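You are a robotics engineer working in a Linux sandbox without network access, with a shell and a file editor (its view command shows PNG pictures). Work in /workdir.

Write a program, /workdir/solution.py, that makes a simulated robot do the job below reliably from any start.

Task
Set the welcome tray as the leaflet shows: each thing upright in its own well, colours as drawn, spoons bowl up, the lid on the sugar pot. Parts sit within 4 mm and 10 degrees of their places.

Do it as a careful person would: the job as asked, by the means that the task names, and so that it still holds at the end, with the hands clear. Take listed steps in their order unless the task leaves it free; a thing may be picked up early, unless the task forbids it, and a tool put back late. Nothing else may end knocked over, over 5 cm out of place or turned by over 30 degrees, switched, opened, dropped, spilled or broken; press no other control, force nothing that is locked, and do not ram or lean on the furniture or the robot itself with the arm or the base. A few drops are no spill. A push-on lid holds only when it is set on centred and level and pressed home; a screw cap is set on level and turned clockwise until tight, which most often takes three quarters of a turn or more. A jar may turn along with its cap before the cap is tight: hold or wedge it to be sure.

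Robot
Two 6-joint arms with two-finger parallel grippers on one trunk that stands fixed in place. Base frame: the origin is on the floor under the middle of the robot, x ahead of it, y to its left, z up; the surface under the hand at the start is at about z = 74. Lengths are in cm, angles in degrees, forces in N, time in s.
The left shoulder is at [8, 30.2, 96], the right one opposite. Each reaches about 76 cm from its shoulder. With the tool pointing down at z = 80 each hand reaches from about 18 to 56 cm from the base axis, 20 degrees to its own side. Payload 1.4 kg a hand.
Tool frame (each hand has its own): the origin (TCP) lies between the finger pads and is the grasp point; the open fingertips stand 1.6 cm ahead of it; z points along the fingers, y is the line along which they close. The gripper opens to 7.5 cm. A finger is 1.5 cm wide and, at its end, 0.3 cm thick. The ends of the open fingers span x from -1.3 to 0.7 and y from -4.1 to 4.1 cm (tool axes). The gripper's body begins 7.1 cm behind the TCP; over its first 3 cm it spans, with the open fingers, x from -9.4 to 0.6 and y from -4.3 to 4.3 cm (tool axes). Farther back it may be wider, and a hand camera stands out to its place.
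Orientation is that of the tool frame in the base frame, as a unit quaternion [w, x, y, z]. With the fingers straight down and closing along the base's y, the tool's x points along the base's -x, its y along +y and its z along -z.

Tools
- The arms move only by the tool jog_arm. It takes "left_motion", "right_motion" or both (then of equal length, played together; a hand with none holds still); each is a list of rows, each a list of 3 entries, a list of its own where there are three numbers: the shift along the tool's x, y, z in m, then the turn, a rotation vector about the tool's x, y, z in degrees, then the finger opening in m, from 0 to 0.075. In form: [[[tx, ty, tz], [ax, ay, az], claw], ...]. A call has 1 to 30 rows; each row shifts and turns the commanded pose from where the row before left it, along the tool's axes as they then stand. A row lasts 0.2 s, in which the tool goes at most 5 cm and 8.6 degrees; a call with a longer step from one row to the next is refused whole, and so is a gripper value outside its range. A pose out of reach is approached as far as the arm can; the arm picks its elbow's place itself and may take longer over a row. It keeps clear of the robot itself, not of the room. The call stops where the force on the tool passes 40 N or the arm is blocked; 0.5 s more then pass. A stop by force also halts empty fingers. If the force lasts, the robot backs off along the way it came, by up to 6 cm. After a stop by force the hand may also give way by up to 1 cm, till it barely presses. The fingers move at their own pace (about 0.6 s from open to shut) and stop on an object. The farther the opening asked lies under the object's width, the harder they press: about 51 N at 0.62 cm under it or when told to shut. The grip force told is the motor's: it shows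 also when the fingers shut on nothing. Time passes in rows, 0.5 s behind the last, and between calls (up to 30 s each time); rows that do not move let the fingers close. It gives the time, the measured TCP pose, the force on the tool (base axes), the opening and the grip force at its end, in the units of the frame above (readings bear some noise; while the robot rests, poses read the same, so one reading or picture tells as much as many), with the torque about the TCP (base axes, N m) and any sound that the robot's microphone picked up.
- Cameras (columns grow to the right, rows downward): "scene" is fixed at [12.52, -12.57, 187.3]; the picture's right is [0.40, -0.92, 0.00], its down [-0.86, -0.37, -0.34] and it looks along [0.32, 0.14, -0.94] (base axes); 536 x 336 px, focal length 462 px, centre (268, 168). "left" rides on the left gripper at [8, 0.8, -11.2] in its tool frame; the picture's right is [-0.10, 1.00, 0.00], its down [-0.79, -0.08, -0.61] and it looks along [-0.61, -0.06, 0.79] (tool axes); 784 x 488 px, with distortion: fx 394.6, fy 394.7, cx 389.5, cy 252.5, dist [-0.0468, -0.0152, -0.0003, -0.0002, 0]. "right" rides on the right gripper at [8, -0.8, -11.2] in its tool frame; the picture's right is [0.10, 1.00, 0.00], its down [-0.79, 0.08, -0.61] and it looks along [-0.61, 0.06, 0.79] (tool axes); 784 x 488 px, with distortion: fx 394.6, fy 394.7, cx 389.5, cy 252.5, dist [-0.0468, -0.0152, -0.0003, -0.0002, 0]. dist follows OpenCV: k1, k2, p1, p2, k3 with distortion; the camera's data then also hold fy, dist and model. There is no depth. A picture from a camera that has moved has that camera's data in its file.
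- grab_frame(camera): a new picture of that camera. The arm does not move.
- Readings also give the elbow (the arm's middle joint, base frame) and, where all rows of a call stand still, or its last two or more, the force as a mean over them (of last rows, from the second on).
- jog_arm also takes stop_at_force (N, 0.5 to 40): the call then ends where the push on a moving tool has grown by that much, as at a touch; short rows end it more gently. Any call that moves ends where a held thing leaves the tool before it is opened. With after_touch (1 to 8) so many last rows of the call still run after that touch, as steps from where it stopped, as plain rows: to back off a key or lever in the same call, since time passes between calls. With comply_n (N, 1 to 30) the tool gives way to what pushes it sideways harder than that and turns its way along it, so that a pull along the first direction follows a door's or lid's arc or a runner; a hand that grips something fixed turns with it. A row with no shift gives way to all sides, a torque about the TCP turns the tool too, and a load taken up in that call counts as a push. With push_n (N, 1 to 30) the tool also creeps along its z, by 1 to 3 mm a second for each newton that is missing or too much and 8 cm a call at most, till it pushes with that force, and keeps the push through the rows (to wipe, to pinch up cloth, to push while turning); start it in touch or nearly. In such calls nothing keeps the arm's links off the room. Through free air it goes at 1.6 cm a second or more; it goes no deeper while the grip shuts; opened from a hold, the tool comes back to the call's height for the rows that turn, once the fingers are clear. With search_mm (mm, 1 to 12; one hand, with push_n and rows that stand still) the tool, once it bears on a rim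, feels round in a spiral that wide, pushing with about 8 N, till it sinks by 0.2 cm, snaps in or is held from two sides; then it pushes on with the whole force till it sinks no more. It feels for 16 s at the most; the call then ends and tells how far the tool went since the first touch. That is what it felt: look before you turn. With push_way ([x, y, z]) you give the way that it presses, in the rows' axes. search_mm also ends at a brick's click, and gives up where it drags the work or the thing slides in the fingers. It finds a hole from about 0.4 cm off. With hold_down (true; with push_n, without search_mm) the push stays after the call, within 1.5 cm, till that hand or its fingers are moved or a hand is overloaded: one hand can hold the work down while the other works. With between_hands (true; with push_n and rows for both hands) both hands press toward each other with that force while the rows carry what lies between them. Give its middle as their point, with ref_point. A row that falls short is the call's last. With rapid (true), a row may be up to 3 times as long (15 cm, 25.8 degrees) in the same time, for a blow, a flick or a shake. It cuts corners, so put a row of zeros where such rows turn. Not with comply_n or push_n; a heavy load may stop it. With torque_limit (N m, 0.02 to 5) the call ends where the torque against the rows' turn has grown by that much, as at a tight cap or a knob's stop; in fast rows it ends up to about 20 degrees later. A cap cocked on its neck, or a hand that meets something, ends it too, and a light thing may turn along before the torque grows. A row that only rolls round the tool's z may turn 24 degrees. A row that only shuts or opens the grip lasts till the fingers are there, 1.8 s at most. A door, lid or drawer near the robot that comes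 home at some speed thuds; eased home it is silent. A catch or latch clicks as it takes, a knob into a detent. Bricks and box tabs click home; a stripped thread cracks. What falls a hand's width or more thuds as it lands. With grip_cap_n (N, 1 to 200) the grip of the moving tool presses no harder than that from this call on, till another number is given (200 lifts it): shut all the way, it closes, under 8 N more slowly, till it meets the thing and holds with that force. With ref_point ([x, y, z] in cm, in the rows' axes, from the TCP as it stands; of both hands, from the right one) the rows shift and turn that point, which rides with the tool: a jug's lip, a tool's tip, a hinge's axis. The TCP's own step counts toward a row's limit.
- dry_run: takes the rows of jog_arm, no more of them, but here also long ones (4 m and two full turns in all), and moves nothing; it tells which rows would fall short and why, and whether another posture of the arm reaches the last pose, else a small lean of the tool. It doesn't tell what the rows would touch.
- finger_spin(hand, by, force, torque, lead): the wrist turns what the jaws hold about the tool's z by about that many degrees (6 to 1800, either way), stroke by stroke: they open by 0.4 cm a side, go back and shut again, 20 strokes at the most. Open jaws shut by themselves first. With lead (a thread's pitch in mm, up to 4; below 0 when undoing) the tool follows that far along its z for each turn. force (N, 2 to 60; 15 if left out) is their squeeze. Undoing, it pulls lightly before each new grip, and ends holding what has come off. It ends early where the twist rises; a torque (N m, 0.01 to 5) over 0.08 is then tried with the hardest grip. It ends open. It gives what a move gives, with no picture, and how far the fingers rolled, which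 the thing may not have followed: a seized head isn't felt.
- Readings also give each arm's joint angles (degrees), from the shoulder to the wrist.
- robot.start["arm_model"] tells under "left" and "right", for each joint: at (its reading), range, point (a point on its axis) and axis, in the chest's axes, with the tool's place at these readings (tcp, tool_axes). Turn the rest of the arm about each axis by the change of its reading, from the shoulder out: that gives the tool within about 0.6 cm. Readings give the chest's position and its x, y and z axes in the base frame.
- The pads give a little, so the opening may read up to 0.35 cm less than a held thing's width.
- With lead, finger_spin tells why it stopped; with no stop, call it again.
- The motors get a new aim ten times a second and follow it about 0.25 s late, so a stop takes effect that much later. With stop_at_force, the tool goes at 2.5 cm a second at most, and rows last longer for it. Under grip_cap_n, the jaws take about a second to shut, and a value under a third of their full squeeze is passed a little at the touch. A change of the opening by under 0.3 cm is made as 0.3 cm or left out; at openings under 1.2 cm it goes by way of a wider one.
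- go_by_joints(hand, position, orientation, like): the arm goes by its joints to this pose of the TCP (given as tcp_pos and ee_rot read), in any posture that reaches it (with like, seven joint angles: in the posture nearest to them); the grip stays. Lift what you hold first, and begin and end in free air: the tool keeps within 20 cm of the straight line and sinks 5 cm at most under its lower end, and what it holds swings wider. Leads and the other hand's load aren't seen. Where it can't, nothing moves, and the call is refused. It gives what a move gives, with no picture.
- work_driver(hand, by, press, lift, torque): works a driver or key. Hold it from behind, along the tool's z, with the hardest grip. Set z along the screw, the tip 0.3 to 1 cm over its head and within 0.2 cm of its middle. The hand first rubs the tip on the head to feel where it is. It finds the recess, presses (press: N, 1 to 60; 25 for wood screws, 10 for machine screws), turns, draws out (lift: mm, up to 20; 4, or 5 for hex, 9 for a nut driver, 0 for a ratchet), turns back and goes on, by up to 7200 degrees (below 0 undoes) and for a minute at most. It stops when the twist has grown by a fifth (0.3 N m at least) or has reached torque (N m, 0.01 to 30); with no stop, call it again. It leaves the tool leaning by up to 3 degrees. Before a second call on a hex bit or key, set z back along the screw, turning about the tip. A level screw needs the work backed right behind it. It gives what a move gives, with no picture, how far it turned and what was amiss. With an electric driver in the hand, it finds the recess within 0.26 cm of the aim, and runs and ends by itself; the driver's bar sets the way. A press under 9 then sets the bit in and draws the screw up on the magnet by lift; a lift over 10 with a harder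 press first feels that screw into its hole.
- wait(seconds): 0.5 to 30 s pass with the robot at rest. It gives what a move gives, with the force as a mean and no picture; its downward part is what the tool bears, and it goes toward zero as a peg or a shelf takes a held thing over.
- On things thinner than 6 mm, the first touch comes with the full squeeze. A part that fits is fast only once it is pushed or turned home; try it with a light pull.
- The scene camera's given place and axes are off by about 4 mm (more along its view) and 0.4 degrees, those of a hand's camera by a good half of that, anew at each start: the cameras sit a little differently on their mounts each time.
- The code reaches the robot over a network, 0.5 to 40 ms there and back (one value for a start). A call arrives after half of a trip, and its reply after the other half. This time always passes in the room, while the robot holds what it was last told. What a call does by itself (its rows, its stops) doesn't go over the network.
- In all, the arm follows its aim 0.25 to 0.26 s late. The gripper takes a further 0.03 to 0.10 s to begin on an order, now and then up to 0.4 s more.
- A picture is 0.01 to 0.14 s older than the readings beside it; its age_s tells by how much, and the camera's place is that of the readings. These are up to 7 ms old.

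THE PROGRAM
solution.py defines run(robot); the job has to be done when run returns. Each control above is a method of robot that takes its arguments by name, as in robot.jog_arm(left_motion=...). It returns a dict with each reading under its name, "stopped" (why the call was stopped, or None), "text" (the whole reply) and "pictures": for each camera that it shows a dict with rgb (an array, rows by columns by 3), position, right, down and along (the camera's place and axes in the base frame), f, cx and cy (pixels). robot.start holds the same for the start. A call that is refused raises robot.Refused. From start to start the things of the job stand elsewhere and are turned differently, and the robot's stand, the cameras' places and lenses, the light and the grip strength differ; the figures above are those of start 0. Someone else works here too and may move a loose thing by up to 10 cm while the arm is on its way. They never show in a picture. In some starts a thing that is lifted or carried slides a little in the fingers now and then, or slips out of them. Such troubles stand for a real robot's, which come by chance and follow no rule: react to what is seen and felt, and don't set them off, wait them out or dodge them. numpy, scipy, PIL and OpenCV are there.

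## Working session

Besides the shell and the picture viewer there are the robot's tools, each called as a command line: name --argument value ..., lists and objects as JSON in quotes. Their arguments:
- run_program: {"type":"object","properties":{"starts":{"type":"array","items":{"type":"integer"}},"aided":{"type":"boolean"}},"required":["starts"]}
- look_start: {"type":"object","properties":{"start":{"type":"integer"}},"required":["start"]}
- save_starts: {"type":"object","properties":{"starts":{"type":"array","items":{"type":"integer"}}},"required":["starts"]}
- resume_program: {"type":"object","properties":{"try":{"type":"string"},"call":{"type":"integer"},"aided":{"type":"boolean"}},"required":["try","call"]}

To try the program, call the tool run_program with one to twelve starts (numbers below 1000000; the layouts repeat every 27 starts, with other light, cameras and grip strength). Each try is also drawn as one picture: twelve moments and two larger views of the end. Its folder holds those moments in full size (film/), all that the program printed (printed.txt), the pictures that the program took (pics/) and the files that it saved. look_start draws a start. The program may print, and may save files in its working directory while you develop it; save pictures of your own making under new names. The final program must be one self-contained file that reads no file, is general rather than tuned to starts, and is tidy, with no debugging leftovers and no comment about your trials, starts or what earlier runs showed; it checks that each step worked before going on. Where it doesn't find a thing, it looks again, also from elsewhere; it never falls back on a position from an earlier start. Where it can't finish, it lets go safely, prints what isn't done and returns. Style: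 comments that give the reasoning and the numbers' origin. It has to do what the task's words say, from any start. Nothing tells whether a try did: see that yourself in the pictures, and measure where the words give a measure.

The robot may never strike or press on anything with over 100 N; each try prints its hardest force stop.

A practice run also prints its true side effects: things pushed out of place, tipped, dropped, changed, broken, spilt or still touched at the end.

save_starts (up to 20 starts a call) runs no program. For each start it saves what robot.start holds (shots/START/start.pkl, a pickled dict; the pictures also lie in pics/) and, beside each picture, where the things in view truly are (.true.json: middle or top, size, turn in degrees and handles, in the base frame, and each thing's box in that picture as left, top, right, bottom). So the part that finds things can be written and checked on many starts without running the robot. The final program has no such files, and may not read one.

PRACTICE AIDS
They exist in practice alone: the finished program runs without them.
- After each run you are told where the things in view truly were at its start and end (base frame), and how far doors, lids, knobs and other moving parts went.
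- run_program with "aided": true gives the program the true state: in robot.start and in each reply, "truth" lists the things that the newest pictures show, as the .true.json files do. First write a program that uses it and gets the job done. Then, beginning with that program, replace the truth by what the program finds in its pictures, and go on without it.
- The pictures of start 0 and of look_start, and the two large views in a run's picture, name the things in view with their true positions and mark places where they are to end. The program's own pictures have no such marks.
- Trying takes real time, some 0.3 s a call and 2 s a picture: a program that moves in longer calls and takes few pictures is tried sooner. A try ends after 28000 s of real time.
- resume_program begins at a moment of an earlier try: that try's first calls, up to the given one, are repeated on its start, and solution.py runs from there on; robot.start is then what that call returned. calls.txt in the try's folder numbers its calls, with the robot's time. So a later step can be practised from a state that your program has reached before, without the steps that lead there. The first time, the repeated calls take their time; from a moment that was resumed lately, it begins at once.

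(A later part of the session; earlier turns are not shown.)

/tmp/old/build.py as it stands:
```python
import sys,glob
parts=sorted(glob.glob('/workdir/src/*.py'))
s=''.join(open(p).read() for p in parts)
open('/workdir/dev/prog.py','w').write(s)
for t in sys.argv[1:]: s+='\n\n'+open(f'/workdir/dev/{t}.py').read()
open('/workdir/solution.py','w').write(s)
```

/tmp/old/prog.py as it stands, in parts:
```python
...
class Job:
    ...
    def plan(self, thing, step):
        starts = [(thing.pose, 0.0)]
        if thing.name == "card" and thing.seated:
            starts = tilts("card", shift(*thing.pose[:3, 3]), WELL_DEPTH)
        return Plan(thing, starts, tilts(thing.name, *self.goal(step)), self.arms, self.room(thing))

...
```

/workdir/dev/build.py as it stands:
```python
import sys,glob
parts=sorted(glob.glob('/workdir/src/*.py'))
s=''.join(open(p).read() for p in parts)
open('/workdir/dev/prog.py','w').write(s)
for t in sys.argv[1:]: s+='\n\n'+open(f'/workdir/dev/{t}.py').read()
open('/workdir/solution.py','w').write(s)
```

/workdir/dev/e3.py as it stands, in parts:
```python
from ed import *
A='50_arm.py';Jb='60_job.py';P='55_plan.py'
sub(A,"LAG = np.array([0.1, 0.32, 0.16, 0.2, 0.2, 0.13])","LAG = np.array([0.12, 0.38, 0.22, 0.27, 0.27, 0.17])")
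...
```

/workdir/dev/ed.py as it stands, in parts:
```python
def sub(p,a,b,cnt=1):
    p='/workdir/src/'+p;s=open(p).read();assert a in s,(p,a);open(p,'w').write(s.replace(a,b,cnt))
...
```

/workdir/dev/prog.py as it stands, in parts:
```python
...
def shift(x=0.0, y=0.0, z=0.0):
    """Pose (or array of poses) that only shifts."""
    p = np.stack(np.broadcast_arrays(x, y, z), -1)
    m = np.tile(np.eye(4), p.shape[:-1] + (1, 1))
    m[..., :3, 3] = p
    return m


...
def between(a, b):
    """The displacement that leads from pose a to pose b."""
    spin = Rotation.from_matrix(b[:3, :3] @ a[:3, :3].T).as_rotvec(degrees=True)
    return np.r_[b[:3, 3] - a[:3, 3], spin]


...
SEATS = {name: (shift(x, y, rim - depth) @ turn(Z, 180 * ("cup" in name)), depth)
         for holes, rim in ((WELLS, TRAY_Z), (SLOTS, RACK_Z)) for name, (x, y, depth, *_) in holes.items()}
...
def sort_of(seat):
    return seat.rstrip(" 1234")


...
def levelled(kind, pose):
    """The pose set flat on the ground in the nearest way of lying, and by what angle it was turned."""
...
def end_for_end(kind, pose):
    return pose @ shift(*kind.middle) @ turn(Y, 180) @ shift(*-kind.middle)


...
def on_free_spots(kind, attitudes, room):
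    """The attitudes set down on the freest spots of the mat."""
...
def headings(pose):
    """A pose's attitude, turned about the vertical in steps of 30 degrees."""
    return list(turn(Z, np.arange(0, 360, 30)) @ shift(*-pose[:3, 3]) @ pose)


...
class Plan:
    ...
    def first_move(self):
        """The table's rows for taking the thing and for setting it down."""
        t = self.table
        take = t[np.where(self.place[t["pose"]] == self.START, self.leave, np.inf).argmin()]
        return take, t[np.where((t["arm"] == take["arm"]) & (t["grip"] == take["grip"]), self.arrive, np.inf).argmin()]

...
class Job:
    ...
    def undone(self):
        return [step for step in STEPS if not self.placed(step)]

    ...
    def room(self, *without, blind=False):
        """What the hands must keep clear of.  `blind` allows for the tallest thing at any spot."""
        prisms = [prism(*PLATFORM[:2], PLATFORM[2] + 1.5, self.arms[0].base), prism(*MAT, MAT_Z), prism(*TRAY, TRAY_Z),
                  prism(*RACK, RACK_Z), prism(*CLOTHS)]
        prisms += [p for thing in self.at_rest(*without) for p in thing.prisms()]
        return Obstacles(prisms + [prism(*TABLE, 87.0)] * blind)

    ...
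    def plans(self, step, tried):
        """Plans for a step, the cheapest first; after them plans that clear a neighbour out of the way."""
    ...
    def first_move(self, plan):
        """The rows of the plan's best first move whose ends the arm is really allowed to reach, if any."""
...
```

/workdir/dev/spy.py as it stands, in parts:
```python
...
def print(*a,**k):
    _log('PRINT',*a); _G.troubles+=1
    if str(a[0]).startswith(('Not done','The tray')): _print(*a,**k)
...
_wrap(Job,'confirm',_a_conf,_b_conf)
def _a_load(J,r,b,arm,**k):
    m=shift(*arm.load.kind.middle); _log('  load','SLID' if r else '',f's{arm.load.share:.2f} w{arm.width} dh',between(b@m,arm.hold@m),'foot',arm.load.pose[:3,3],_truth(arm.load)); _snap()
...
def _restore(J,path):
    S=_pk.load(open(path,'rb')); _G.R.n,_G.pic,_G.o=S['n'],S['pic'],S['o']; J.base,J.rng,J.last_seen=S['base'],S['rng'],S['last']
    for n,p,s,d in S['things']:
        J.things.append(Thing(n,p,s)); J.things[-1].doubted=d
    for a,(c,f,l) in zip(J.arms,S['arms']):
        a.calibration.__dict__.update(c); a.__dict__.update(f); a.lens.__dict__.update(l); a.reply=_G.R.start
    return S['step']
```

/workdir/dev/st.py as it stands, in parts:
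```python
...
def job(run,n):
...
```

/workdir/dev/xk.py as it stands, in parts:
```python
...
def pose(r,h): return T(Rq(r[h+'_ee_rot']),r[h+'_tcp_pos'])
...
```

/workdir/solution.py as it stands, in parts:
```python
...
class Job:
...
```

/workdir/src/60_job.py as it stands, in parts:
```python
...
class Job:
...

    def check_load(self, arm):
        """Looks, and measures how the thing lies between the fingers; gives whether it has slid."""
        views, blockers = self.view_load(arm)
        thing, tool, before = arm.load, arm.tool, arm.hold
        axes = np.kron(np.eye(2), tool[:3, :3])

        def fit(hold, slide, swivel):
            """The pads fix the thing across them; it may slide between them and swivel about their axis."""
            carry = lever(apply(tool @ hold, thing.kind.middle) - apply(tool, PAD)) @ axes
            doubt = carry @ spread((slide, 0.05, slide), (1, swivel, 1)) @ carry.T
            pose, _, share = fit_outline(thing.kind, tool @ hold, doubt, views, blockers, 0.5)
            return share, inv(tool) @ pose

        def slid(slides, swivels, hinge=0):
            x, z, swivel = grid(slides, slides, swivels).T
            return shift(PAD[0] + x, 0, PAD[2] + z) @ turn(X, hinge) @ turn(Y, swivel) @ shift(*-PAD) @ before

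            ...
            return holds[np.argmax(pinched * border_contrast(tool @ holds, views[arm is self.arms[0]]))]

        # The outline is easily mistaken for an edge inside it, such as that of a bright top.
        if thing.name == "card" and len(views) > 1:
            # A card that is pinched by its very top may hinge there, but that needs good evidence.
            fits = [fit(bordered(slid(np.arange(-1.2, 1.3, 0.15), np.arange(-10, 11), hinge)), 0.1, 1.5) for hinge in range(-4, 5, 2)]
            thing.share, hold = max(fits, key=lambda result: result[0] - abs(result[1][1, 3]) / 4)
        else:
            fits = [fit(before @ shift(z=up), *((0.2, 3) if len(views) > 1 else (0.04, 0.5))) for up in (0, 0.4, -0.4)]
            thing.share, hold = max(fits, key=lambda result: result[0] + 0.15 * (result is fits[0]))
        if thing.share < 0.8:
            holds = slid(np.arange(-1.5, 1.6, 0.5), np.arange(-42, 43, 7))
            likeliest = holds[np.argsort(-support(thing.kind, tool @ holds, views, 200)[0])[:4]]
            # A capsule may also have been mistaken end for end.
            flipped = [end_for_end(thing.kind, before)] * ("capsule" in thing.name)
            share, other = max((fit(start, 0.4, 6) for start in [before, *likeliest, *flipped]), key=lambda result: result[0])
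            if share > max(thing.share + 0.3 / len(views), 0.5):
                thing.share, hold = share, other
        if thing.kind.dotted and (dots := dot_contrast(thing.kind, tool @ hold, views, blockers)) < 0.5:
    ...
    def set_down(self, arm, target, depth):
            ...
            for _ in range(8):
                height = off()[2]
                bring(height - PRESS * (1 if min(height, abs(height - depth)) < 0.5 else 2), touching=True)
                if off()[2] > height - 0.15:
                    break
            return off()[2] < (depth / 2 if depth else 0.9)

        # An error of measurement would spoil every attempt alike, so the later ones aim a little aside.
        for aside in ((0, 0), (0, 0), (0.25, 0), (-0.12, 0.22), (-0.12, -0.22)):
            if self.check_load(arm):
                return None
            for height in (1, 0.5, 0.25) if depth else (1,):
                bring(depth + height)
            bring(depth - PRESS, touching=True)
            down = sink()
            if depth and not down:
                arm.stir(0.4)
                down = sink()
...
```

View /tmp/a.png

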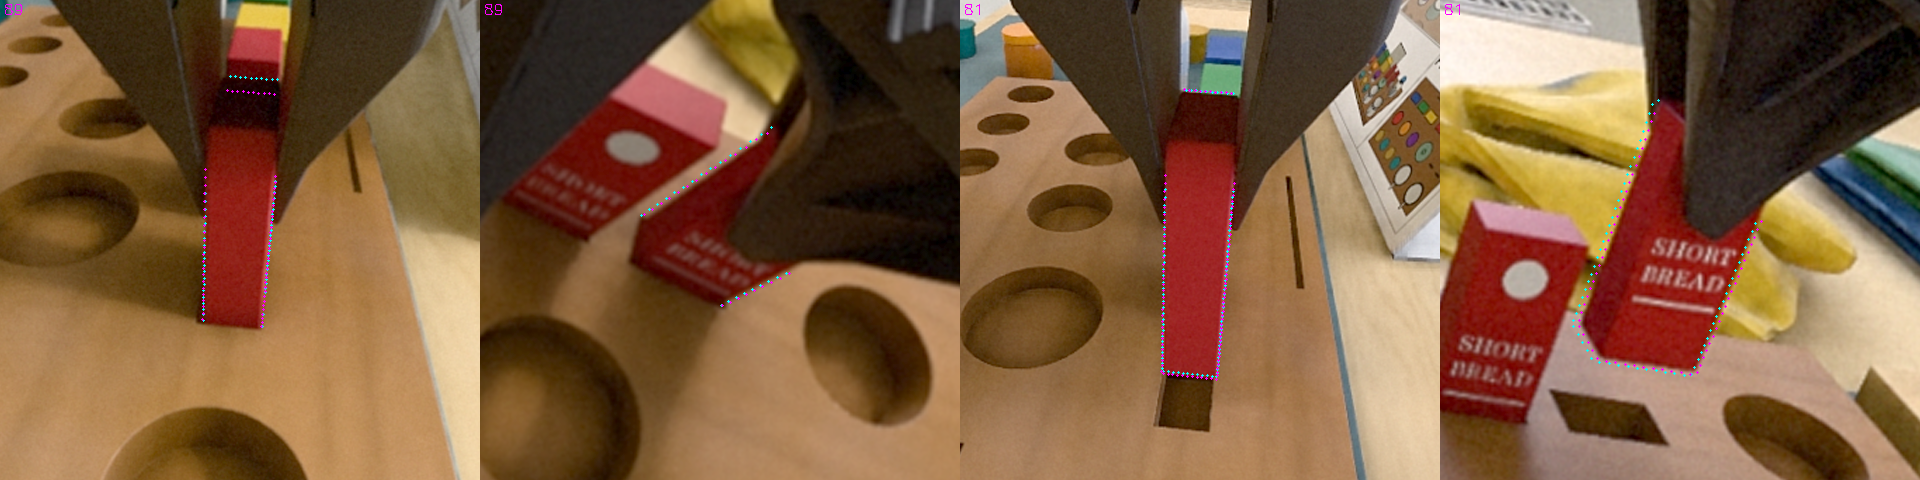

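```bash
cd /workdir/dev; cat > /tmp/e1.py <<'EOF'
from ed import *
sub('60_job.py','''    def check_load(self, arm):
        """Looks, and measures how the thing lies between the fingers; gives whether it has slid."""''','''    def check_load(self, arm, bumped=False):
        """Looks, and measures how the thing lies between the fingers; gives whether it has slid.

        A thing that has `bumped` on a rim has likely swivelled, so less evidence is asked for that.
        """''')
sub('60_job.py','''            fits = [fit(before @ shift(z=up), *((0.2, 3) if len(views) > 1 else (0.04, 0.5))) for up in (0, 0.4, -0.4)]
            thing.share, hold = max(fits, key=lambda result: result[0] + 0.15 * (result is fits[0]))
''','''            starts = [before @ shift(z=up) for up in (0, 0.4, -0.4)] + list(slid([0], [-18, -9, 9, 18])) * bumped
            fits = [fit(start, *((0.2, 3) if len(views) > 1 else (0.04, 0.5))) for start in starts]
            handicaps = [0, 0.15, 0.15] + [0.05 if len(views) > 1 else 0.2] * 4
            thing.share, hold = fits[np.argmax([share - handicap for (share, _), handicap in zip(fits, handicaps)])]
''')
sub('60_job.py','''        for aside in ((0, 0), (0, 0), (0.25, 0), (-0.12, 0.22), (-0.12, -0.22)):
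            if self.check_load(arm):''','''        for attempt, aside in enumerate(((0, 0), (0, 0), (0.25, 0), (-0.12, 0.22), (-0.12, -0.22))):
            if self.check_load(arm, bumped=attempt > 0):''')
EOF
PYTHONPATH=.:$PYTHONPATH python /tmp/e1.py; sed -i 's/def _a_load(J,r,b,arm,\*\*k)/def _a_load(J,r,b,arm,**k)/' spy.py; python build.py rec spy; cat ../src/55_plan.py; cat st.py
```

```text
# ------------------------------------------------------------------------------------ planning

# The tool's angle from a thing's axis; when it is positive, the camera's side is the lower one.
# Only -35 and 55 to 62 clear the table both while a thing lies and once it stands.
LEANS = (-150, -120, -105, -90, -75, -60, -35, -28, -15, 0, 12, 24, 36, 46, 55, 62, 75, 90, 105, 120, 150)
GRIP = [("tool", float, (4, 4)), ("width", float), ("span", float), ("cost", float)]
PAD = np.array([-0.2, 0, 0.6])   # the middle of the part of the pads that grips
TAKE, RELEASE = 1.0, 0.6         # by how much the fingers have to open beyond a thing's width, at least
CARD_PINCH = 9.8                 # the fingertips pinch the top 1.4 cm of the card, about this height
SLANT = 0.6                      # the sine of the steepest line along which the fingers may close


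def grips(headings, width, heights, leans=LEANS, asides=(0,), depths=(PAD[2],), span=None, cost=0.0):
    """Tool poses in a thing's frame; of each list of places the first is the best.

    The pads hold the thing `width` apart, at the tool's z `depths`; on the way they pass its `span`.
    """
    return np.array([(shift(z=height) @ turn(Z, heading) @ shift(aside) @ turn(Y, 180 - lean) @ shift(-PAD[0], 0, -depth),
                      width, span or width, cost + 0.6 * i + 0.5 * abs(aside) + k)
                     for heading, lean, aside, (i, height), (k, depth)
                     in itertools.product(headings, leans, asides, enumerate(heights), enumerate(depths))], GRIP)


def carton_grips(depth, width, heights):
    return np.r_[grips([0], width, heights, depths=(0.6, 1.1)),
                 grips([90], depth, heights, asides=(0, width / 4, -width / 4))]


def endwise_grips(length, asides):
    """Grips on a carton's top and bottom, for when it lies crosswise where only a slanting hand reaches."""
    crosswise = grips([0, 180], length, asides, leans=np.arange(0, 180, 15), depths=(0.6, 1.1), cost=3)
    crosswise["tool"] = shift(z=length / 2) @ turn(X, 90) @ crosswise["tool"]
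    return crosswise


GRIPS = {
    **{name: np.r_[carton_grips(2.2, 4.6, (4.6, 5.4, 3.4)), endwise_grips(6.4, (0, 1, -1))] for name in KINDS if "tea" in name},
    "shortbread": carton_grips(1.6, 3.0, (5.6, 6.5, 4.0)),
    "milk": np.r_[grips([0], 4.2, (4.9, 4.0)), grips([0], 2.85, [8.55], cost=3)],
    "card": grips([90, 270], 0.2, [CARD_PINCH + 0.3], leans=(-15, 0, 12), span=1.0),
    **{name: grips([0], 4.0, (3.3, 3.8, 2.5), depths=(0.6, 1.1)) for name in KINDS if "jam" in name},
    "pot": grips([0], 5.2, (3.0, 3.4)),
    "lid": grips([0], 1.3, [2.3], depths=[1.05]),
    "spoon": grips([0, 180], 2.1, [9.0]),
    **{name: grips([0], 3.4, (2.7, 2.2, 1.7, 1.2), depths=(0.6, 1.1), span=3.6) for name in KINDS if "capsule" in name},
    "cup": grips(np.arange(0, 360, 15), 5.7, (4.4, 3.4)),
}


def way_up(tools, up=Z):
    """The steepest direction in which the fingers can leave a thing."""
    closing = tools[..., :3, 1]
    return unit(up - closing * (closing @ up)[..., None])


@functools.lru_cache(maxsize=None)
def usable_grips(name, up):
    """Which grips the open hand can take from above, if `up` is that direction in the thing's frame."""
    kind, tools, up = KINDS[name], GRIPS[name]["tool"], unit(np.array(up))
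    usable = (tools[:, :3, 2] @ up < -0.2) & (abs(tools[:, :3, 1] @ up) < SLANT)
    balls = hand_balls(GRIPS[name]["span"][usable] + TAKE)
    centres, way = apply(tools[usable], balls[..., :3]), way_up(tools[usable], up)
    depth = np.full(centres.shape[:2], -np.inf)
    for height in (0, 0.7, 1.5, 2.5, 4, 6, 8):
        points = centres + height * way[:, None]
        near = np.linalg.norm(points - kind.middle, axis=-1) < kind.size + balls[..., 3] + 0.3
        for solid in kind.solids:
            depth[near] = np.maximum(depth[near], solid.depth(points[near]))
    usable[usable] = (depth + balls[..., 3]).max(1, initial=-1) < -0.15
    return usable


def equivalents(kind, poses):
    """The poses spun about the thing's own axis in all ways that look the same."""
    return (poses[..., None, :, :] @ turn(Z, np.linspace(0, 360, kind.symmetry or 24, endpoint=False))).reshape(-1, 4, 4)


def askew(seat, tilt, lean=0.0):
    """The pose that the card would have in line with fingers of that tilt, while it has that lean in its slot.

    The card is held by its faces, and with the tool upright the slots are often out of reach.
    So the tool tilts away from the robot, and the card stands askew between the fingers.
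    """
    return SEATS[seat][0] @ turn(Y, -lean) @ shift(z=CARD_PINCH) @ turn(Y, lean - tilt) @ shift(z=-CARD_PINCH)


def tilt_of(tool):
    """By how much the fingers point away from the robot."""
    return 90 - angle_between(tool[:3, 2], X)


def swung(tool, angle):
    """The tool turned away from the robot about the wrist; a degree is 0.4 cm at the fingers and 0.6 at the card's foot."""
    wrist = apply(tool, -(HAND + WRIST) * Z)
    return shift(*wrist) @ turn(Y, -angle) @ shift(*-wrist) @ tool


def on_free_spots(kind, attitudes, room):
    """The attitudes set down on the freest spots of the mat."""
    points = grid(*[np.arange(low + 2.5, high - 2.4, 1.0) for low, high in MAT], [85.0])
    walls = Obstacles([(*p[:6], 100) for p in room.prisms if p[6] > MAT_Z])
    merit = walls.distance(points) - 0.002 * abs(points[:, 1]) + 0.002 * points[:, 0]
    places = []
    for _ in range(20 if attitudes else 0):
        spot = points[merit.argmax()]
        merit[np.linalg.norm(points - spot, axis=1) < 6] = -np.inf
        poses = lowered(kind, shift(*spot) @ np.array(attitudes) @ shift(*-kind.middle))
        plans = apply(poses, kind.bumpers) * (1, 1, 0) + (0, 0, 85)
        places += list(poses[(walls.distance(plans).min(1) > 0.9) & inside(plans, MAT, -0.5).all(1)])
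    return places


def headings(pose):
    """A pose's attitude, turned about the vertical in steps of 30 degrees."""
    return list(turn(Z, np.arange(0, 360, 30)) @ shift(*-pose[:3, 3]) @ pose)


def resting_places(thing, room):
    """Where a thing may wait for another grip: upright if it can stand, and lying if it lies."""
    kind = thing.kind
    attitudes = headings(np.eye(4))[:12 // (kind.symmetry or 12) * kind.stands]
    if thing.pose[2, 2] < 0.7:
        attitudes += headings(levelled(kind, thing.pose)[0] if thing.pose[2, 2] > -0.7 else kind.rests[1])
    return on_free_spots(kind, attitudes, room)


def rate(arm, tools, openings, room, fussy, margin=1.0):
    """Joint angles and costs of tool poses; `fussy` weighs the lean, which spoils the camera's view.

    A pose needs 1.5 degrees to the joints' stops and 1.7 mm of room, times the `margin`.
    """
    joints = arm.solve(tools)
    slack = arm.slack(joints)
    i = np.nonzero(slack > 1.5 * margin)[0]
    slack[i] = np.minimum(slack[i], arm.slack(arm.solve(shift(z=3) @ tools[i])) + 2)
    i = np.nonzero(slack > 1.5 * margin)[0]
    cost = np.full(len(tools), np.inf)
    for part in np.array_split(i, 1 + len(i) // 3000):
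        balls = hand_balls(openings[part])
        # The controller keeps about 0.7 cm from the foot plate.
        gap = np.minimum(room.clearance(tools[part], balls), arm.off_platform(joints[part], balls) - 0.7).clip(max=1.5)
        lean = np.degrees(np.arctan2(-tools[part, 2, 0], -tools[part, 2, 2]))
        awkward = fussy[part] * (np.maximum(abs(lean - 10) - 15, 0) / 12) ** 2 + 8 * tools[part, 2, 1] ** 2
        cost[part] = np.where(gap > 0.17 * margin, 1.2 / np.maximum(gap, 0.1) - 0.8 + 12 / (slack[part] + 1) + awkward, np.inf)
    return joints, cost


class Plan:
    """The cheapest chain of moves that brings a thing to one of its goals.

    A place is a set of equivalent poses: where the thing is, its goal, or a resting place.  The
    table lists which arm can hold it at which pose with which grip; a move joins two rows that
    share arm and grip.
    """
    START, GOAL = 0, 1
    MOVE = 10.0                   # the cost of one more move, against that of tight or awkward ones
    ROW = [("arm", int), ("pose", int), ("grip", int), ("joints", float, 6), ("cost", float)]

    def __init__(self, thing, goals, seat, arms, room, tried):
        """The `goals` are poses, in that `seat` if any; rows like those already `tried` cost more."""
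        self.thing, self.arms, self.room, self.tried, self.grips = thing, arms, room, tried, GRIPS[thing.name]
        self.seats = {self.START: thing.seat, self.GOAL: seat}
        places = [[(thing.pose, 0.0)], [(pose, 0.0) for pose in goals]] + [[(pose, 0.0)] for pose in resting_places(thing, room)]
        for k, name in self.seats.items():
            if name and thing.name == "card":
                places[k] = [(askew(name, tilt), tilt / (1 + 4 * k)) for tilt in range(12 * k, 37, 1 + k)]
        entries = [(same, k, price) for k, place in enumerate(places) for pose, price in place
                   for same in equivalents(thing.kind, pose)]
        self.poses, self.place, self.price = (np.array(column) for column in zip(*entries))
        self.fussy = np.where(self.place == self.GOAL, 1.0, 0.6)
        self.table = self.rows(self.place <= self.GOAL)
        self.searched = False
        self.solve()

    def rows(self, which):
        usable = np.zeros((len(self.poses), len(self.grips)), bool)
        for k in np.nonzero(which)[0]:
            usable[k] = usable_grips(self.thing.name, tuple((self.poses[k, 2, :3] * 25).round() + 0.0))
        pose, grip = np.nonzero(usable)
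        tools = self.poses[pose] @ self.grips["tool"][grip]
        openings = self.grips["span"][grip] + np.where(self.place[pose] == self.GOAL, RELEASE, TAKE)
        tables = []
        for k, arm in enumerate(self.arms):
            joints, cost = rate(arm, tools, openings, self.room, self.fussy[pose])
            table = np.zeros(len(pose), self.ROW)
            table["arm"], table["pose"], table["grip"] = k, pose, grip
            table["joints"], table["cost"] = joints, cost + self.price[pose]
            tables.append(table[np.isfinite(cost)])
        table = np.concatenate(tables)
        for row in self.tried:
            table["cost"][self.like(table, row)] += 6
        return table

    @staticmethod
    def like(table, row):
        return (table["arm"] == row["arm"]) & (abs(table["joints"] - row["joints"]).max(1, initial=0) < 8)

    def solve(self):
        """Finds the cost to go from each place; resting places count only if there's no easy direct move."""
        t = self.table
        place = self.place[t["pose"]]
        self.to_go = np.full(self.place.max() + 1, np.inf)
        self.to_go[self.GOAL] = 0
        for _ in range(5):
            self.arrive = np.where(place == self.START, np.inf, t["cost"] + self.to_go[place])
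            finish = np.full((len(self.arms), len(self.grips)), np.inf)
            np.minimum.at(finish, (t["arm"], t["grip"]), self.arrive)
            self.leave = self.MOVE + t["cost"] + self.grips["cost"][t["grip"]] + finish[t["arm"], t["grip"]]
            np.minimum.at(self.to_go, place, self.leave)
        self.cost = self.to_go[self.START]
        if self.cost > 2 * self.MOVE + 2 and not self.searched:
            self.searched = True
            self.table = np.r_[t, self.rows(self.place > self.GOAL)]
            self.solve()

    def first_move(self):
        """The table's rows for taking the thing and for setting it down."""
        t = self.table
        take = t[np.where(self.place[t["pose"]] == self.START, self.leave, np.inf).argmin()]
        return take, t[np.where((t["arm"] == take["arm"]) & (t["grip"] == take["grip"]), self.arrive, np.inf).argmin()]

    def forbid(self, row):
        """Strikes out a row that proved impossible, and all with nearly the same posture."""
        self.table = self.table[~self.like(self.table, row)]
        self.solve()

    def targets(self, arm, opening, room):
        """Where to set the thing down as it really lies in the hand: pose, joint angles and place, best first."""
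        # Setting it down anywhere, or back where it was, or however it hangs, is better than letting it fall.
        anyhow = on_free_spots(self.thing.kind, headings(arm.tool @ arm.hold), room)
        poses, place = np.array([*self.poses, *anyhow]), np.r_[self.place, np.full(len(anyhow), -1)]
        price = np.r_[self.price + np.minimum(self.to_go, 100)[self.place] + 100 * (self.place == self.START), np.full(len(anyhow), 1000)]
        tools = poses @ inv(arm.hold)
        joints, cost = rate(arm, tools, np.full(len(tools), opening), room, np.r_[self.fussy, np.zeros(len(anyhow))], 0.1)
        cost += price
        cost[(tools[:, 2, 2] > -0.1) | (abs(tools[:, 2, 1]) > SLANT)] = np.inf
        return [(poses[k], joints[k], place[k]) for k in np.argsort(cost)[:np.isfinite(cost).sum()]]
# offline restore of a saved job
import pickle,sys,numpy as np,cv2
sys.path.insert(0,'/workdir/dev')
import prog as P
np.set_printoptions(precision=2,suppress=True,linewidth=200)
def job(run,n):
    s=pickle.load(open(f'/workdir/runs/{run}/log.pkl','rb'))[2]
    s['pictures']={k:{**v,'rgb':cv2.imdecode(v['rgb'],1)} for k,v in s['pictures'].items()}
    class R:
        start=s; Refused=KeyError
        def dry_run(self,**k): return {'text':''}
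    J=P.Job(R()); S=pickle.load(open(f'/workdir/runs/{run}/job_{n}.pk','rb'))
    J.base,J.rng,J.last_seen=S['base'],S['rng'],S['last']
    J.things=[P.Thing(n,p,s) for n,p,s,d in S['things']]
    for a,(c,f,l) in zip(J.arms,S['arms']):
        a.calibration.__dict__.update(c); a.__dict__.update(f); a.lens.__dict__.update(l)
    return J
```

```bash
cd /workdir/dev; sed -i 's/J.base,J.rng,J.last_seen=S\[.base.\],/J.rng,J.last_seen=/' st.py; grep -n "J.base" st.py spy.py; ls ../runs/041_start1/job_*; python - <<'EOF'
import st,numpy as np,time
from prog import *
for run,n in(('041_start1',280),('041_start1',84),('040_start18',None)):
  import glob,re
  n=n or sorted(int(re.findall(r'job_(\d+)',x)[0]) for x in glob.glob(f'/workdir/runs/{run}/job_*.pk'))[1]
  for where in('mat','well'):
    J=st.job(run,n);step=J.undone[0];th=[t for t in J.things if t.name==sort_of(step) and not t.seat][0]
    th.pose=end_for_end(th.kind,shift(-16.7,-19.4,75.2) if where=='mat' else SEATS[step][0])
    if where=='mat': th.pose=on_free_spots(th.kind,[th.pose@shift(*-th.kind.middle)*[1,1,1,0]+np.diag([0,0,0,1.])],J.room(th))[0]
    t=time.time();plan=next(J.plans(step,[]));out=[]
    take,leave=plan.first_move()
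    print(run,step,where,th.centre,round(plan.cost,1),'->',plan.poses[leave['pose']][:3,3],plan.poses[leave['pose']][:3,2],round(time.time()-t,1))
EOF
```

```text
spy.py:97:    S=_pk.load(open(path,'rb')); _G.R.n,_G.pic,_G.o=S['n'],S['pic'],S['o']; J.base,J.rng,J.last_seen=S['base'],S['rng'],S['last']
../runs/041_start1/job_1022.pk
../runs/041_start1/job_138.pk
../runs/041_start1/job_175.pk
../runs/041_start1/job_244.pk
../runs/041_start1/job_280.pk
../runs/041_start1/job_404.pk
../runs/041_start1/job_456.pk
../runs/041_start1/job_520.pk
../runs/041_start1/job_559.pk
../runs/041_start1/job_597.pk
../runs/041_start1/job_634.pk
../runs/041_start1/job_670.pk
../runs/041_start1/job_706.pk
../runs/041_start1/job_751.pk
../runs/041_start1/job_793.pk
../runs/041_start1/job_830.pk
../runs/041_start1/job_84.pk
../runs/041_start1/job_869.pk
../runs/041_start1/job_947.pk
../runs/041_start1/job_986.pk
041_start1 shortbread 2 mat [  2.4 -23.4  79. ] 55.7 -> [ -3.6 -25.6  76. ] [-0. -1.  0.] 2.9
041_start1 shortbread 2 well [ 6.05 -8.   79.6 ] inf -> [ 6.05 -8.   83.4 ] [ 0.  0. -1.] 2.9
041_start1 blue tea mat [  2.4 -23.4  78.4] 61.9 -> [ -3.6 -26.6  76.3] [0. 1. 0.] 4.2
041_start1 blue tea well [ 6.05 14.2  79.  ] inf -> [ 6.05 14.2  82.2 ] [ 0.  0. -1.] 4.1
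040_start18 green tea mat [ 8.4 23.6 78.4] inf -> [ 6.05  8.4  75.8 ] [0. 0. 1.] 3.9
040_start18 green tea well [ 6.05  8.4  79.  ] inf -> [ 6.05  8.4  82.2 ] [ 0.  0. -1.] 4.0
```

```bash
cd /workdir/dev; sed -i "s/J.base,J.rng,J.last_seen=S\['base'\],/J.rng,J.last_seen=/" spy.py; cat > /tmp/e1.py <<'EOF'
from ed import *
sub('55_plan.py','''    """Where a thing may wait for another grip: upright if it can stand, and lying if it lies."""''','''    """Where a thing may wait for another grip: upright if it can stand, as it is, and halfway between."""''')
sub('55_plan.py','''        attitudes += headings(levelled(kind, thing.pose)[0] if thing.pose[2, 2] > -0.7 else kind.rests[1])
''','''        attitudes += headings(levelled(kind, thing.pose)[0])
    if thing.pose[2, 2] < -0.7:
        attitudes += headings(kind.rests[1])
''')
EOF
PYTHONPATH=.:$PYTHONPATH python /tmp/e1.py; python build.py rec spy; cat > /tmp/t.py <<'EOF'
import st,numpy as np,time,glob,re
from prog import *
for run,k in(('041_start1',4),('041_start1',0),('040_start18',1),('040_start18',3),('041_start3',2)):
  n=sorted(int(re.findall(r'job_(\d+)',x)[0]) for x in glob.glob(f'/workdir/runs/{run}/job_*.pk'))[k]
  for where in('mat','well'):
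    J=st.job(run,n);step=J.undone[0];th=[t for t in J.things if t.name==sort_of(step) and not t.seat][0]
    th.pose=end_for_end(th.kind,shift(-16.7,-19.4,75.2) if where=='mat' else SEATS[step][0])
    if where=='mat': th.pose=on_free_spots(th.kind,[th.pose@shift(*-th.kind.middle)*[1,1,1,0]+np.diag([0,0,0,1.])],J.room(th))[0]
    t=time.time();plan=next(J.plans(step,[]));out=[]
    take,leave=plan.first_move()
    print(run,step,where,th.centre,round(plan.cost,1),'->',plan.poses[leave['pose']][:3,3],plan.poses[leave['pose']][:3,2],round(time.time()-t,1))
EOF
PYTHONPATH=. python /tmp/t.py
```

```text
Traceback (most recent call last):
  File "/tmp/t.py", line 1, in <module>
    import st,numpy as np,time,glob,re
  File "/workdir/dev/st.py", line 2, in <module>
    import pickle,sys,numpy as np,cv2
ModuleNotFoundError: No module named 'cv2'
```

```bash
cd /workdir/dev; OMP_NUM_THREADS=1 PYTHONPATH=.:$PYTHONPATH python /tmp/t.py
```

```text
041_start1 shortbread 2 mat [  2.4 -23.4  79. ] 55.7 -> [ -3.6 -25.6  76. ] [-0. -1.  0.] 4.7
041_start1 shortbread 2 well [ 6.05 -8.   79.6 ] 69.3 -> [-10.6  23.6  82.8] [-0.  0. -1.] 4.7
041_start1 blue tea mat [  2.4 -23.4  78.4] 61.9 -> [ -3.6 -26.6  76.3] [0. 1. 0.] 5.7
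041_start1 blue tea well [ 6.05 14.2  79.  ] 74.1 -> [-10.6  23.6  81.6] [-0.  0. -1.] 5.8
040_start18 green tea mat [ 8.4 23.6 78.4] 61.9 -> [-16.6   8.6  81.6] [-0.  0. -1.] 5.5
040_start18 green tea well [ 6.05  8.4  79.  ] 72.3 -> [-16.6   8.6  81.6] [-0.  0. -1.] 5.5
040_start18 shortbread 1 mat [ 8.4 23.6 79. ] 21.1 -> [-16.6  14.6  75.2] [0. 0. 1.] 5.6
040_start18 shortbread 1 well [ 6.05 -3.6  79.6 ] 65.8 -> [-15.6  20.6  82.8] [-0.  0. -1.] 4.2
041_start3 yellow tea mat [ 8.4 23.6 78.4] 60.7 -> [-8.6 23.6 81.6] [-0.  0. -1.] 6.1
041_start3 yellow tea well [ 6.05  2.6  79.  ] 70.2 -> [ -9.6 -23.4  81.6] [-0.  0. -1.] 5.9
```

```bash
cd /workdir/dev; cat res.sh; bash res.sh 041_start1 1022; tail -22 ../solution.py
```

```text
# res.sh RUN N [again] [budget]: build for resume
python build.py rec spy ${5:-xc}; echo "_RES='/workdir/runs/$1/job_$2.pk';_AGAIN=${3:-1};_CB=${4:-200}" >> ../solution.py
        if J.placed('card'):
            _log('===== again')
            try: J.advance('card',[])
            except Trouble as t:
                print(t); J.recover(); J.fulfil('card')
    raise _Abort()
Job.work=_work
_RES=None;_AGAIN=1;_CB=250
_ex=examine
def examine(name,g,v,b,reach=.5,known=False):
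    r=_ex(name,g,v,b,reach,known)
    if name=='card' and _G.J.arms[0].load: _log('  slotfit',between(SEATS['card'][0],r.pose),r.seat,f's{r.share:.2f}')
    return r
def _cn(arm,T): return apply(T@arm.hold,np.array([-.1,4.5*SIDE[arm.name],0]))-(10.25,2+4.5*SIDE[arm.name],77.4)
def _a_gl(arm,r,b,t,*a,**k):
    if arm.load and arm.load.name=='card':
        near=abs(arm.tool[1,3])<15
        _log('     cc','aim',_cn(arm,t) if near else t[:3,3],'is',_cn(arm,arm.tool) if near else arm.tool[:3,3],'w',arm.width,'f',arm.reply[arm.name+'_finger_force'])
_wrap(Arm,'glide',_a_gl)
_wrap(Job,'check_load',lambda J,r,b,arm:_log('     cc seen',_cn(arm,arm.tool),between(np.eye(4),arm.load.pose)[3:]))
_wrap(Job,'confirm',lambda J,r,b,th,v:_log('     cardpose',between(SEATS['card'][0],_G.seen.pose)) if th.name=='card' and _G.seen and th.seat!='card 2' else None)
_RES='/workdir/runs/041_start1/job_1022.pk';_AGAIN=1;_CB=200
```

resume_program --try "041_start1" --call 1022 --aided true

```text
start 1: the program ran to its end; ended at 1662 s after 70 calls; force stops 0; side effects: none; picture: runs/042_start1/film.png
truly, at the start (base frame, cm): blue tea carton middle [56.5, 5.9, 78.4], turned -90.0 degrees; green tea carton middle [54.9, 24.9, 78.4], turned -165.0 degrees; yellow tea carton middle [55.3, 17.9, 78.4], turned 12.0 degrees; shortbread packet middle [45.3, 30.6, 74.8], turned 4.0 degrees; shortbread packet middle [31.5, 14.8, 79.0], turned 18.0 degrees; small milk bottle middle [50.9, 7.1, 79.8], turned -143.0 degrees; mini red jam jar middle [44.8, 13.8, 77.4], turned 73.0 degrees; mini orange jam jar middle [28.2, 1.6, 77.4], turned 162.0 degrees; mini purple jam jar middle [40.0, 21.5, 77.4], turned -90.0 degrees; gold coffee capsule middle [32.9, 21.3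, 76.7], turned -116.0 degrees; teal coffee capsule middle [30.5, 8.1, 76.7], turned 65.0 degrees; gold coffee capsule middle [24.6, -4.7, 75.5], turned 89.0 degrees; teal coffee capsule middle [28.4, -15.0, 76.7], turned 80.0 degrees; blue rimmed cup middle [30.8, -47.1, 78.1], turned 176.0 degrees; coffee spoon middle [57.4, -40.2, 80.9], turned -90.0 degrees; blue rimmed cup middle [35.9, -56.2, 78.1], turned 147.0 degrees
truly, at the end (base frame, cm): blue tea carton middle [54.4, -3.4, 79.0], turned -90.0 degrees; green tea carton middle [54.3, -9.2, 79.0], turned -90.0 degrees; yellow tea carton middle [54.2, -14.9, 79.0], turned -90.0 degrees; shortbread packet middle [54.3, -25.4, 79.6], turned -90.0 degrees; shortbread packet middle [54.2, -21.1, 79.6], turned -90.0 degrees; small milk bottle middle [54.3, -31.7, 80.4], turned -163.0 degrees; mini red jam jar middle [47.6, -3.3, 78.2], turned 49.0 degrees; mini orange jam jar middle [47.6, -9.5, 78.2], turned 129.0 degrees; mini purple jam jar middle [47.6, -15.7, 78.2], turned -155.0 degrees; gold coffee capsule middle [40.7, -2.4, 77.7], turned -146.0 degrees; teal coffee capsule middle [40.7, -17.2, 77.7], turned 28.0 degrees; gold coffee capsule middle [40.7, -12.4, 77.7], turned -177.0 degrees; teal coffee capsule middle [40.7, -7.2, 77.7], turned 143.0 degrees; blue rimmed cup middle [30.8, -47.1, 78.1], turned 176.0 degrees; coffee spoon middle [47.8, -28.9, 81.0], turned -90.0 degrees; blue rimmed cup middle [39.9, -23.3, 79.1], turned -178.0 degrees
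aborted
```

```bash
cd /workdir/dev; cat xr.py; sed -i 's/${5:-xc}/${5:-xr}/' res.sh; bash res.sh 041_start1 1022 1 2000; tail -3 ../solution.py
```

```text
# rack to rack, several times
exec(open('/workdir/dev/xc.py').read())
def _work(J):
    _restore(J,_RES)
    _G.maxtr=6; _G.budget=_G.R.n+_CB
    for k in range(_AGAIN):
        _log('===== again')
        try:
            if not J.advance('card 2',[]): break
        except Trouble as t:
            print(t); J.recover()
            if J.last_seen is not None: J.search()
    J.fulfil('card')
    raise _Abort()
Job.work=_work
    raise _Abort()
Job.work=_work
_RES='/workdir/runs/041_start1/job_1022.pk';_AGAIN=1;_CB=2000
```

```bash
cd /workdir/dev; cat > xw.py <<'EOF'
# resume the whole job
def _locate(J): _restore(J,_RES); _G.budget=_G.R.n+_CB
Job.locate_tray=_locate
Job.survey=lambda J:None
EOF
sed -i 's/${5:-xr}/${5:-xw}/' res.sh; bash res.sh 041_start1 1022 1 700; tail -6 ../solution.py
```

```text
# resume the whole job
def _locate(J): _restore(J,_RES); _G.budget=_G.R.n+_CB
Job.locate_tray=_locate
Job.survey=lambda J:None
_RES='/workdir/runs/041_start1/job_1022.pk';_AGAIN=1;_CB=700
```

resume_program --try "041_start1" --call 1022 --aided true

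```text
start 1: the program ran to its end; ended at 1897 s after 212 calls; force stops 0; side effects: none; picture: runs/043_start1/film.png
truly, at the start (base frame, cm): blue tea carton middle [56.5, 5.9, 78.4], turned -90.0 degrees; green tea carton middle [54.9, 24.9, 78.4], turned -165.0 degrees; yellow tea carton middle [55.3, 17.9, 78.4], turned 12.0 degrees; shortbread packet middle [45.3, 30.6, 74.8], turned 4.0 degrees; shortbread packet middle [31.5, 14.8, 79.0], turned 18.0 degrees; small milk bottle middle [50.9, 7.1, 79.8], turned -143.0 degrees; mini red jam jar middle [44.8, 13.8, 77.4], turned 73.0 degrees; mini orange jam jar middle [28.2, 1.6, 77.4], turned 162.0 degrees; mini purple jam jar middle [40.0, 21.5, 77.4], turned -90.0 degrees; gold coffee capsule middle [32.9, 21.3, 76.7], turned -116.0 degrees; teal coffee capsule middle [30.5, 8.1, 76.7], turned 65.0 degrees; gold coffee capsule middle [24.6, -4.7, 75.5], turned 89.0 degrees; teal coffee capsule middle [28.4, -15.0, 76.7], turned 80.0 degrees; blue rimmed cup middle [30.8, -47.1, 78.1], turned 176.0 degrees; coffee spoon middle [57.4, -40.2, 80.9], turned -90.0 degrees; blue rimmed cup middle [35.9, -56.2, 78.1], turned 147.0 degrees
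truly, at the end (base frame, cm): blue tea carton middle [54.3, -3.4, 79.0], turned -90.0 degrees; green tea carton middle [54.3, -9.2, 79.0], turned -90.0 degrees; yellow tea carton middle [54.2, -14.9, 79.0], turned -90.0 degrees; shortbread packet middle [54.3, -25.6, 79.6], turned -90.0 degrees; shortbread packet middle [54.2, -21.1, 79.6], turned -90.0 degrees; small milk bottle middle [54.3, -31.7, 80.4], turned -163.0 degrees; mini red jam jar middle [47.5, -3.3, 78.2], turned 49.0 degrees; mini orange jam jar middle [47.6, -9.5, 78.2], turned 129.0 degrees; mini purple jam jar middle [47.6, -15.7, 78.2], turned -155.0 degrees; gold coffee capsule middle [40.7, -2.4, 77.7], turned -146.0 degrees; teal coffee capsule middle [40.7, -17.2, 77.7], turned 28.0 degrees; gold coffee capsule middle [40.7, -12.4, 77.7], turned -177.0 degrees; teal coffee capsule middle [40.7, -7.2, 77.7], turned 143.0 degrees; blue rimmed cup middle [39.9, -31.5, 79.1], turned 180.0 degrees; coffee spoon middle [47.8, -28.9, 81.0], turned -90.0 degrees; blue rimmed cup middle [39.9, -23.3, 79.1], turned -178.0 degrees
The tray is set.
```

```bash
cd /workdir/dev; python sm.py 043_start1; grep "confirm shortbread" ../runs/043_start1/log.txt | tail -14
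```

```text
## 043_start1 1234 END cpu 65
1070 shortbread 2: R30w1.6 ! the shortbread had to be looked at from elsewhere; R30w1.6 >30spot R60w3.0 >-30spot R-35w3.0 >55spot R12w1.6 >12 ! The tray is set.; True shortbread 2 c0.35 s0.78 d0.20 err[-0.16 0.22 0.08] tilt 0/0
1087   confirm shortbread True  c0.74 s0.81 d0.05  err[-0.08  0.   -0.02] tilt 180/180
1094   confirm shortbread True  c0.01 s0.96 d0.10  err[-0.16 -0.   -0.07] tilt 179/180
1097   confirm shortbread True  c0.01 s0.96 d0.00  err[-0.16 -0.   -0.07] tilt 179/180
1119   confirm shortbread True  c0.73 s0.92 d0.04  err[-0.11 -0.09 -0.  ] tilt 180/180
1129   confirm shortbread True  c0.46 s0.52 d0.12  err[-0.16  0.02  0.  ] tilt 180/180
1150   confirm shortbread True  c0.74 s0.97 d0.05  err[-0.08  0.06  0.  ] tilt 90/90
1157   confirm shortbread True  c0.83 s1.00 d0.01  err[-0.07  0.05  0.  ] tilt 90/90
1160   confirm shortbread True  c0.86 s1.00 d0.01  err[-0.06  0.05  0.01] tilt 90/90
1181   confirm shortbread True  c0.67 s0.96 d0.06  err[0.03 0.02 0.04] tilt 0/0
1189   confirm shortbread True  c0.56 s0.90 d0.05  err[ 0.05  0.01 -0.  ] tilt 0/0
1192   confirm shortbread True  c0.63 s0.86 d0.01  err[ 0.04  0.   -0.  ] tilt 0/0
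1218   confirm shortbread True shortbread 2 c0.35 s0.78 d0.20 [ 5.99 -7.91 79.68] err[-0.16  0.22  0.08] tilt 0/0
1232   confirm shortbread True shortbread 1 c0.78 s0.90 d0.05 [ 6.03 -3.6  79.57] err[-0.02  0.03 -0.03] tilt 0/0
1232   confirm shortbread True shortbread 2 c0.68 s0.97 d0.18 [ 6.06 -8.04 79.58] err[-0.09  0.09 -0.02] tilt 0/0
```

```bash
cd /workdir/dev; python build.py rec spy; df -h /workdir | tail -1
```

```text
/dev/vda        252G   18G   64G  22% /
```

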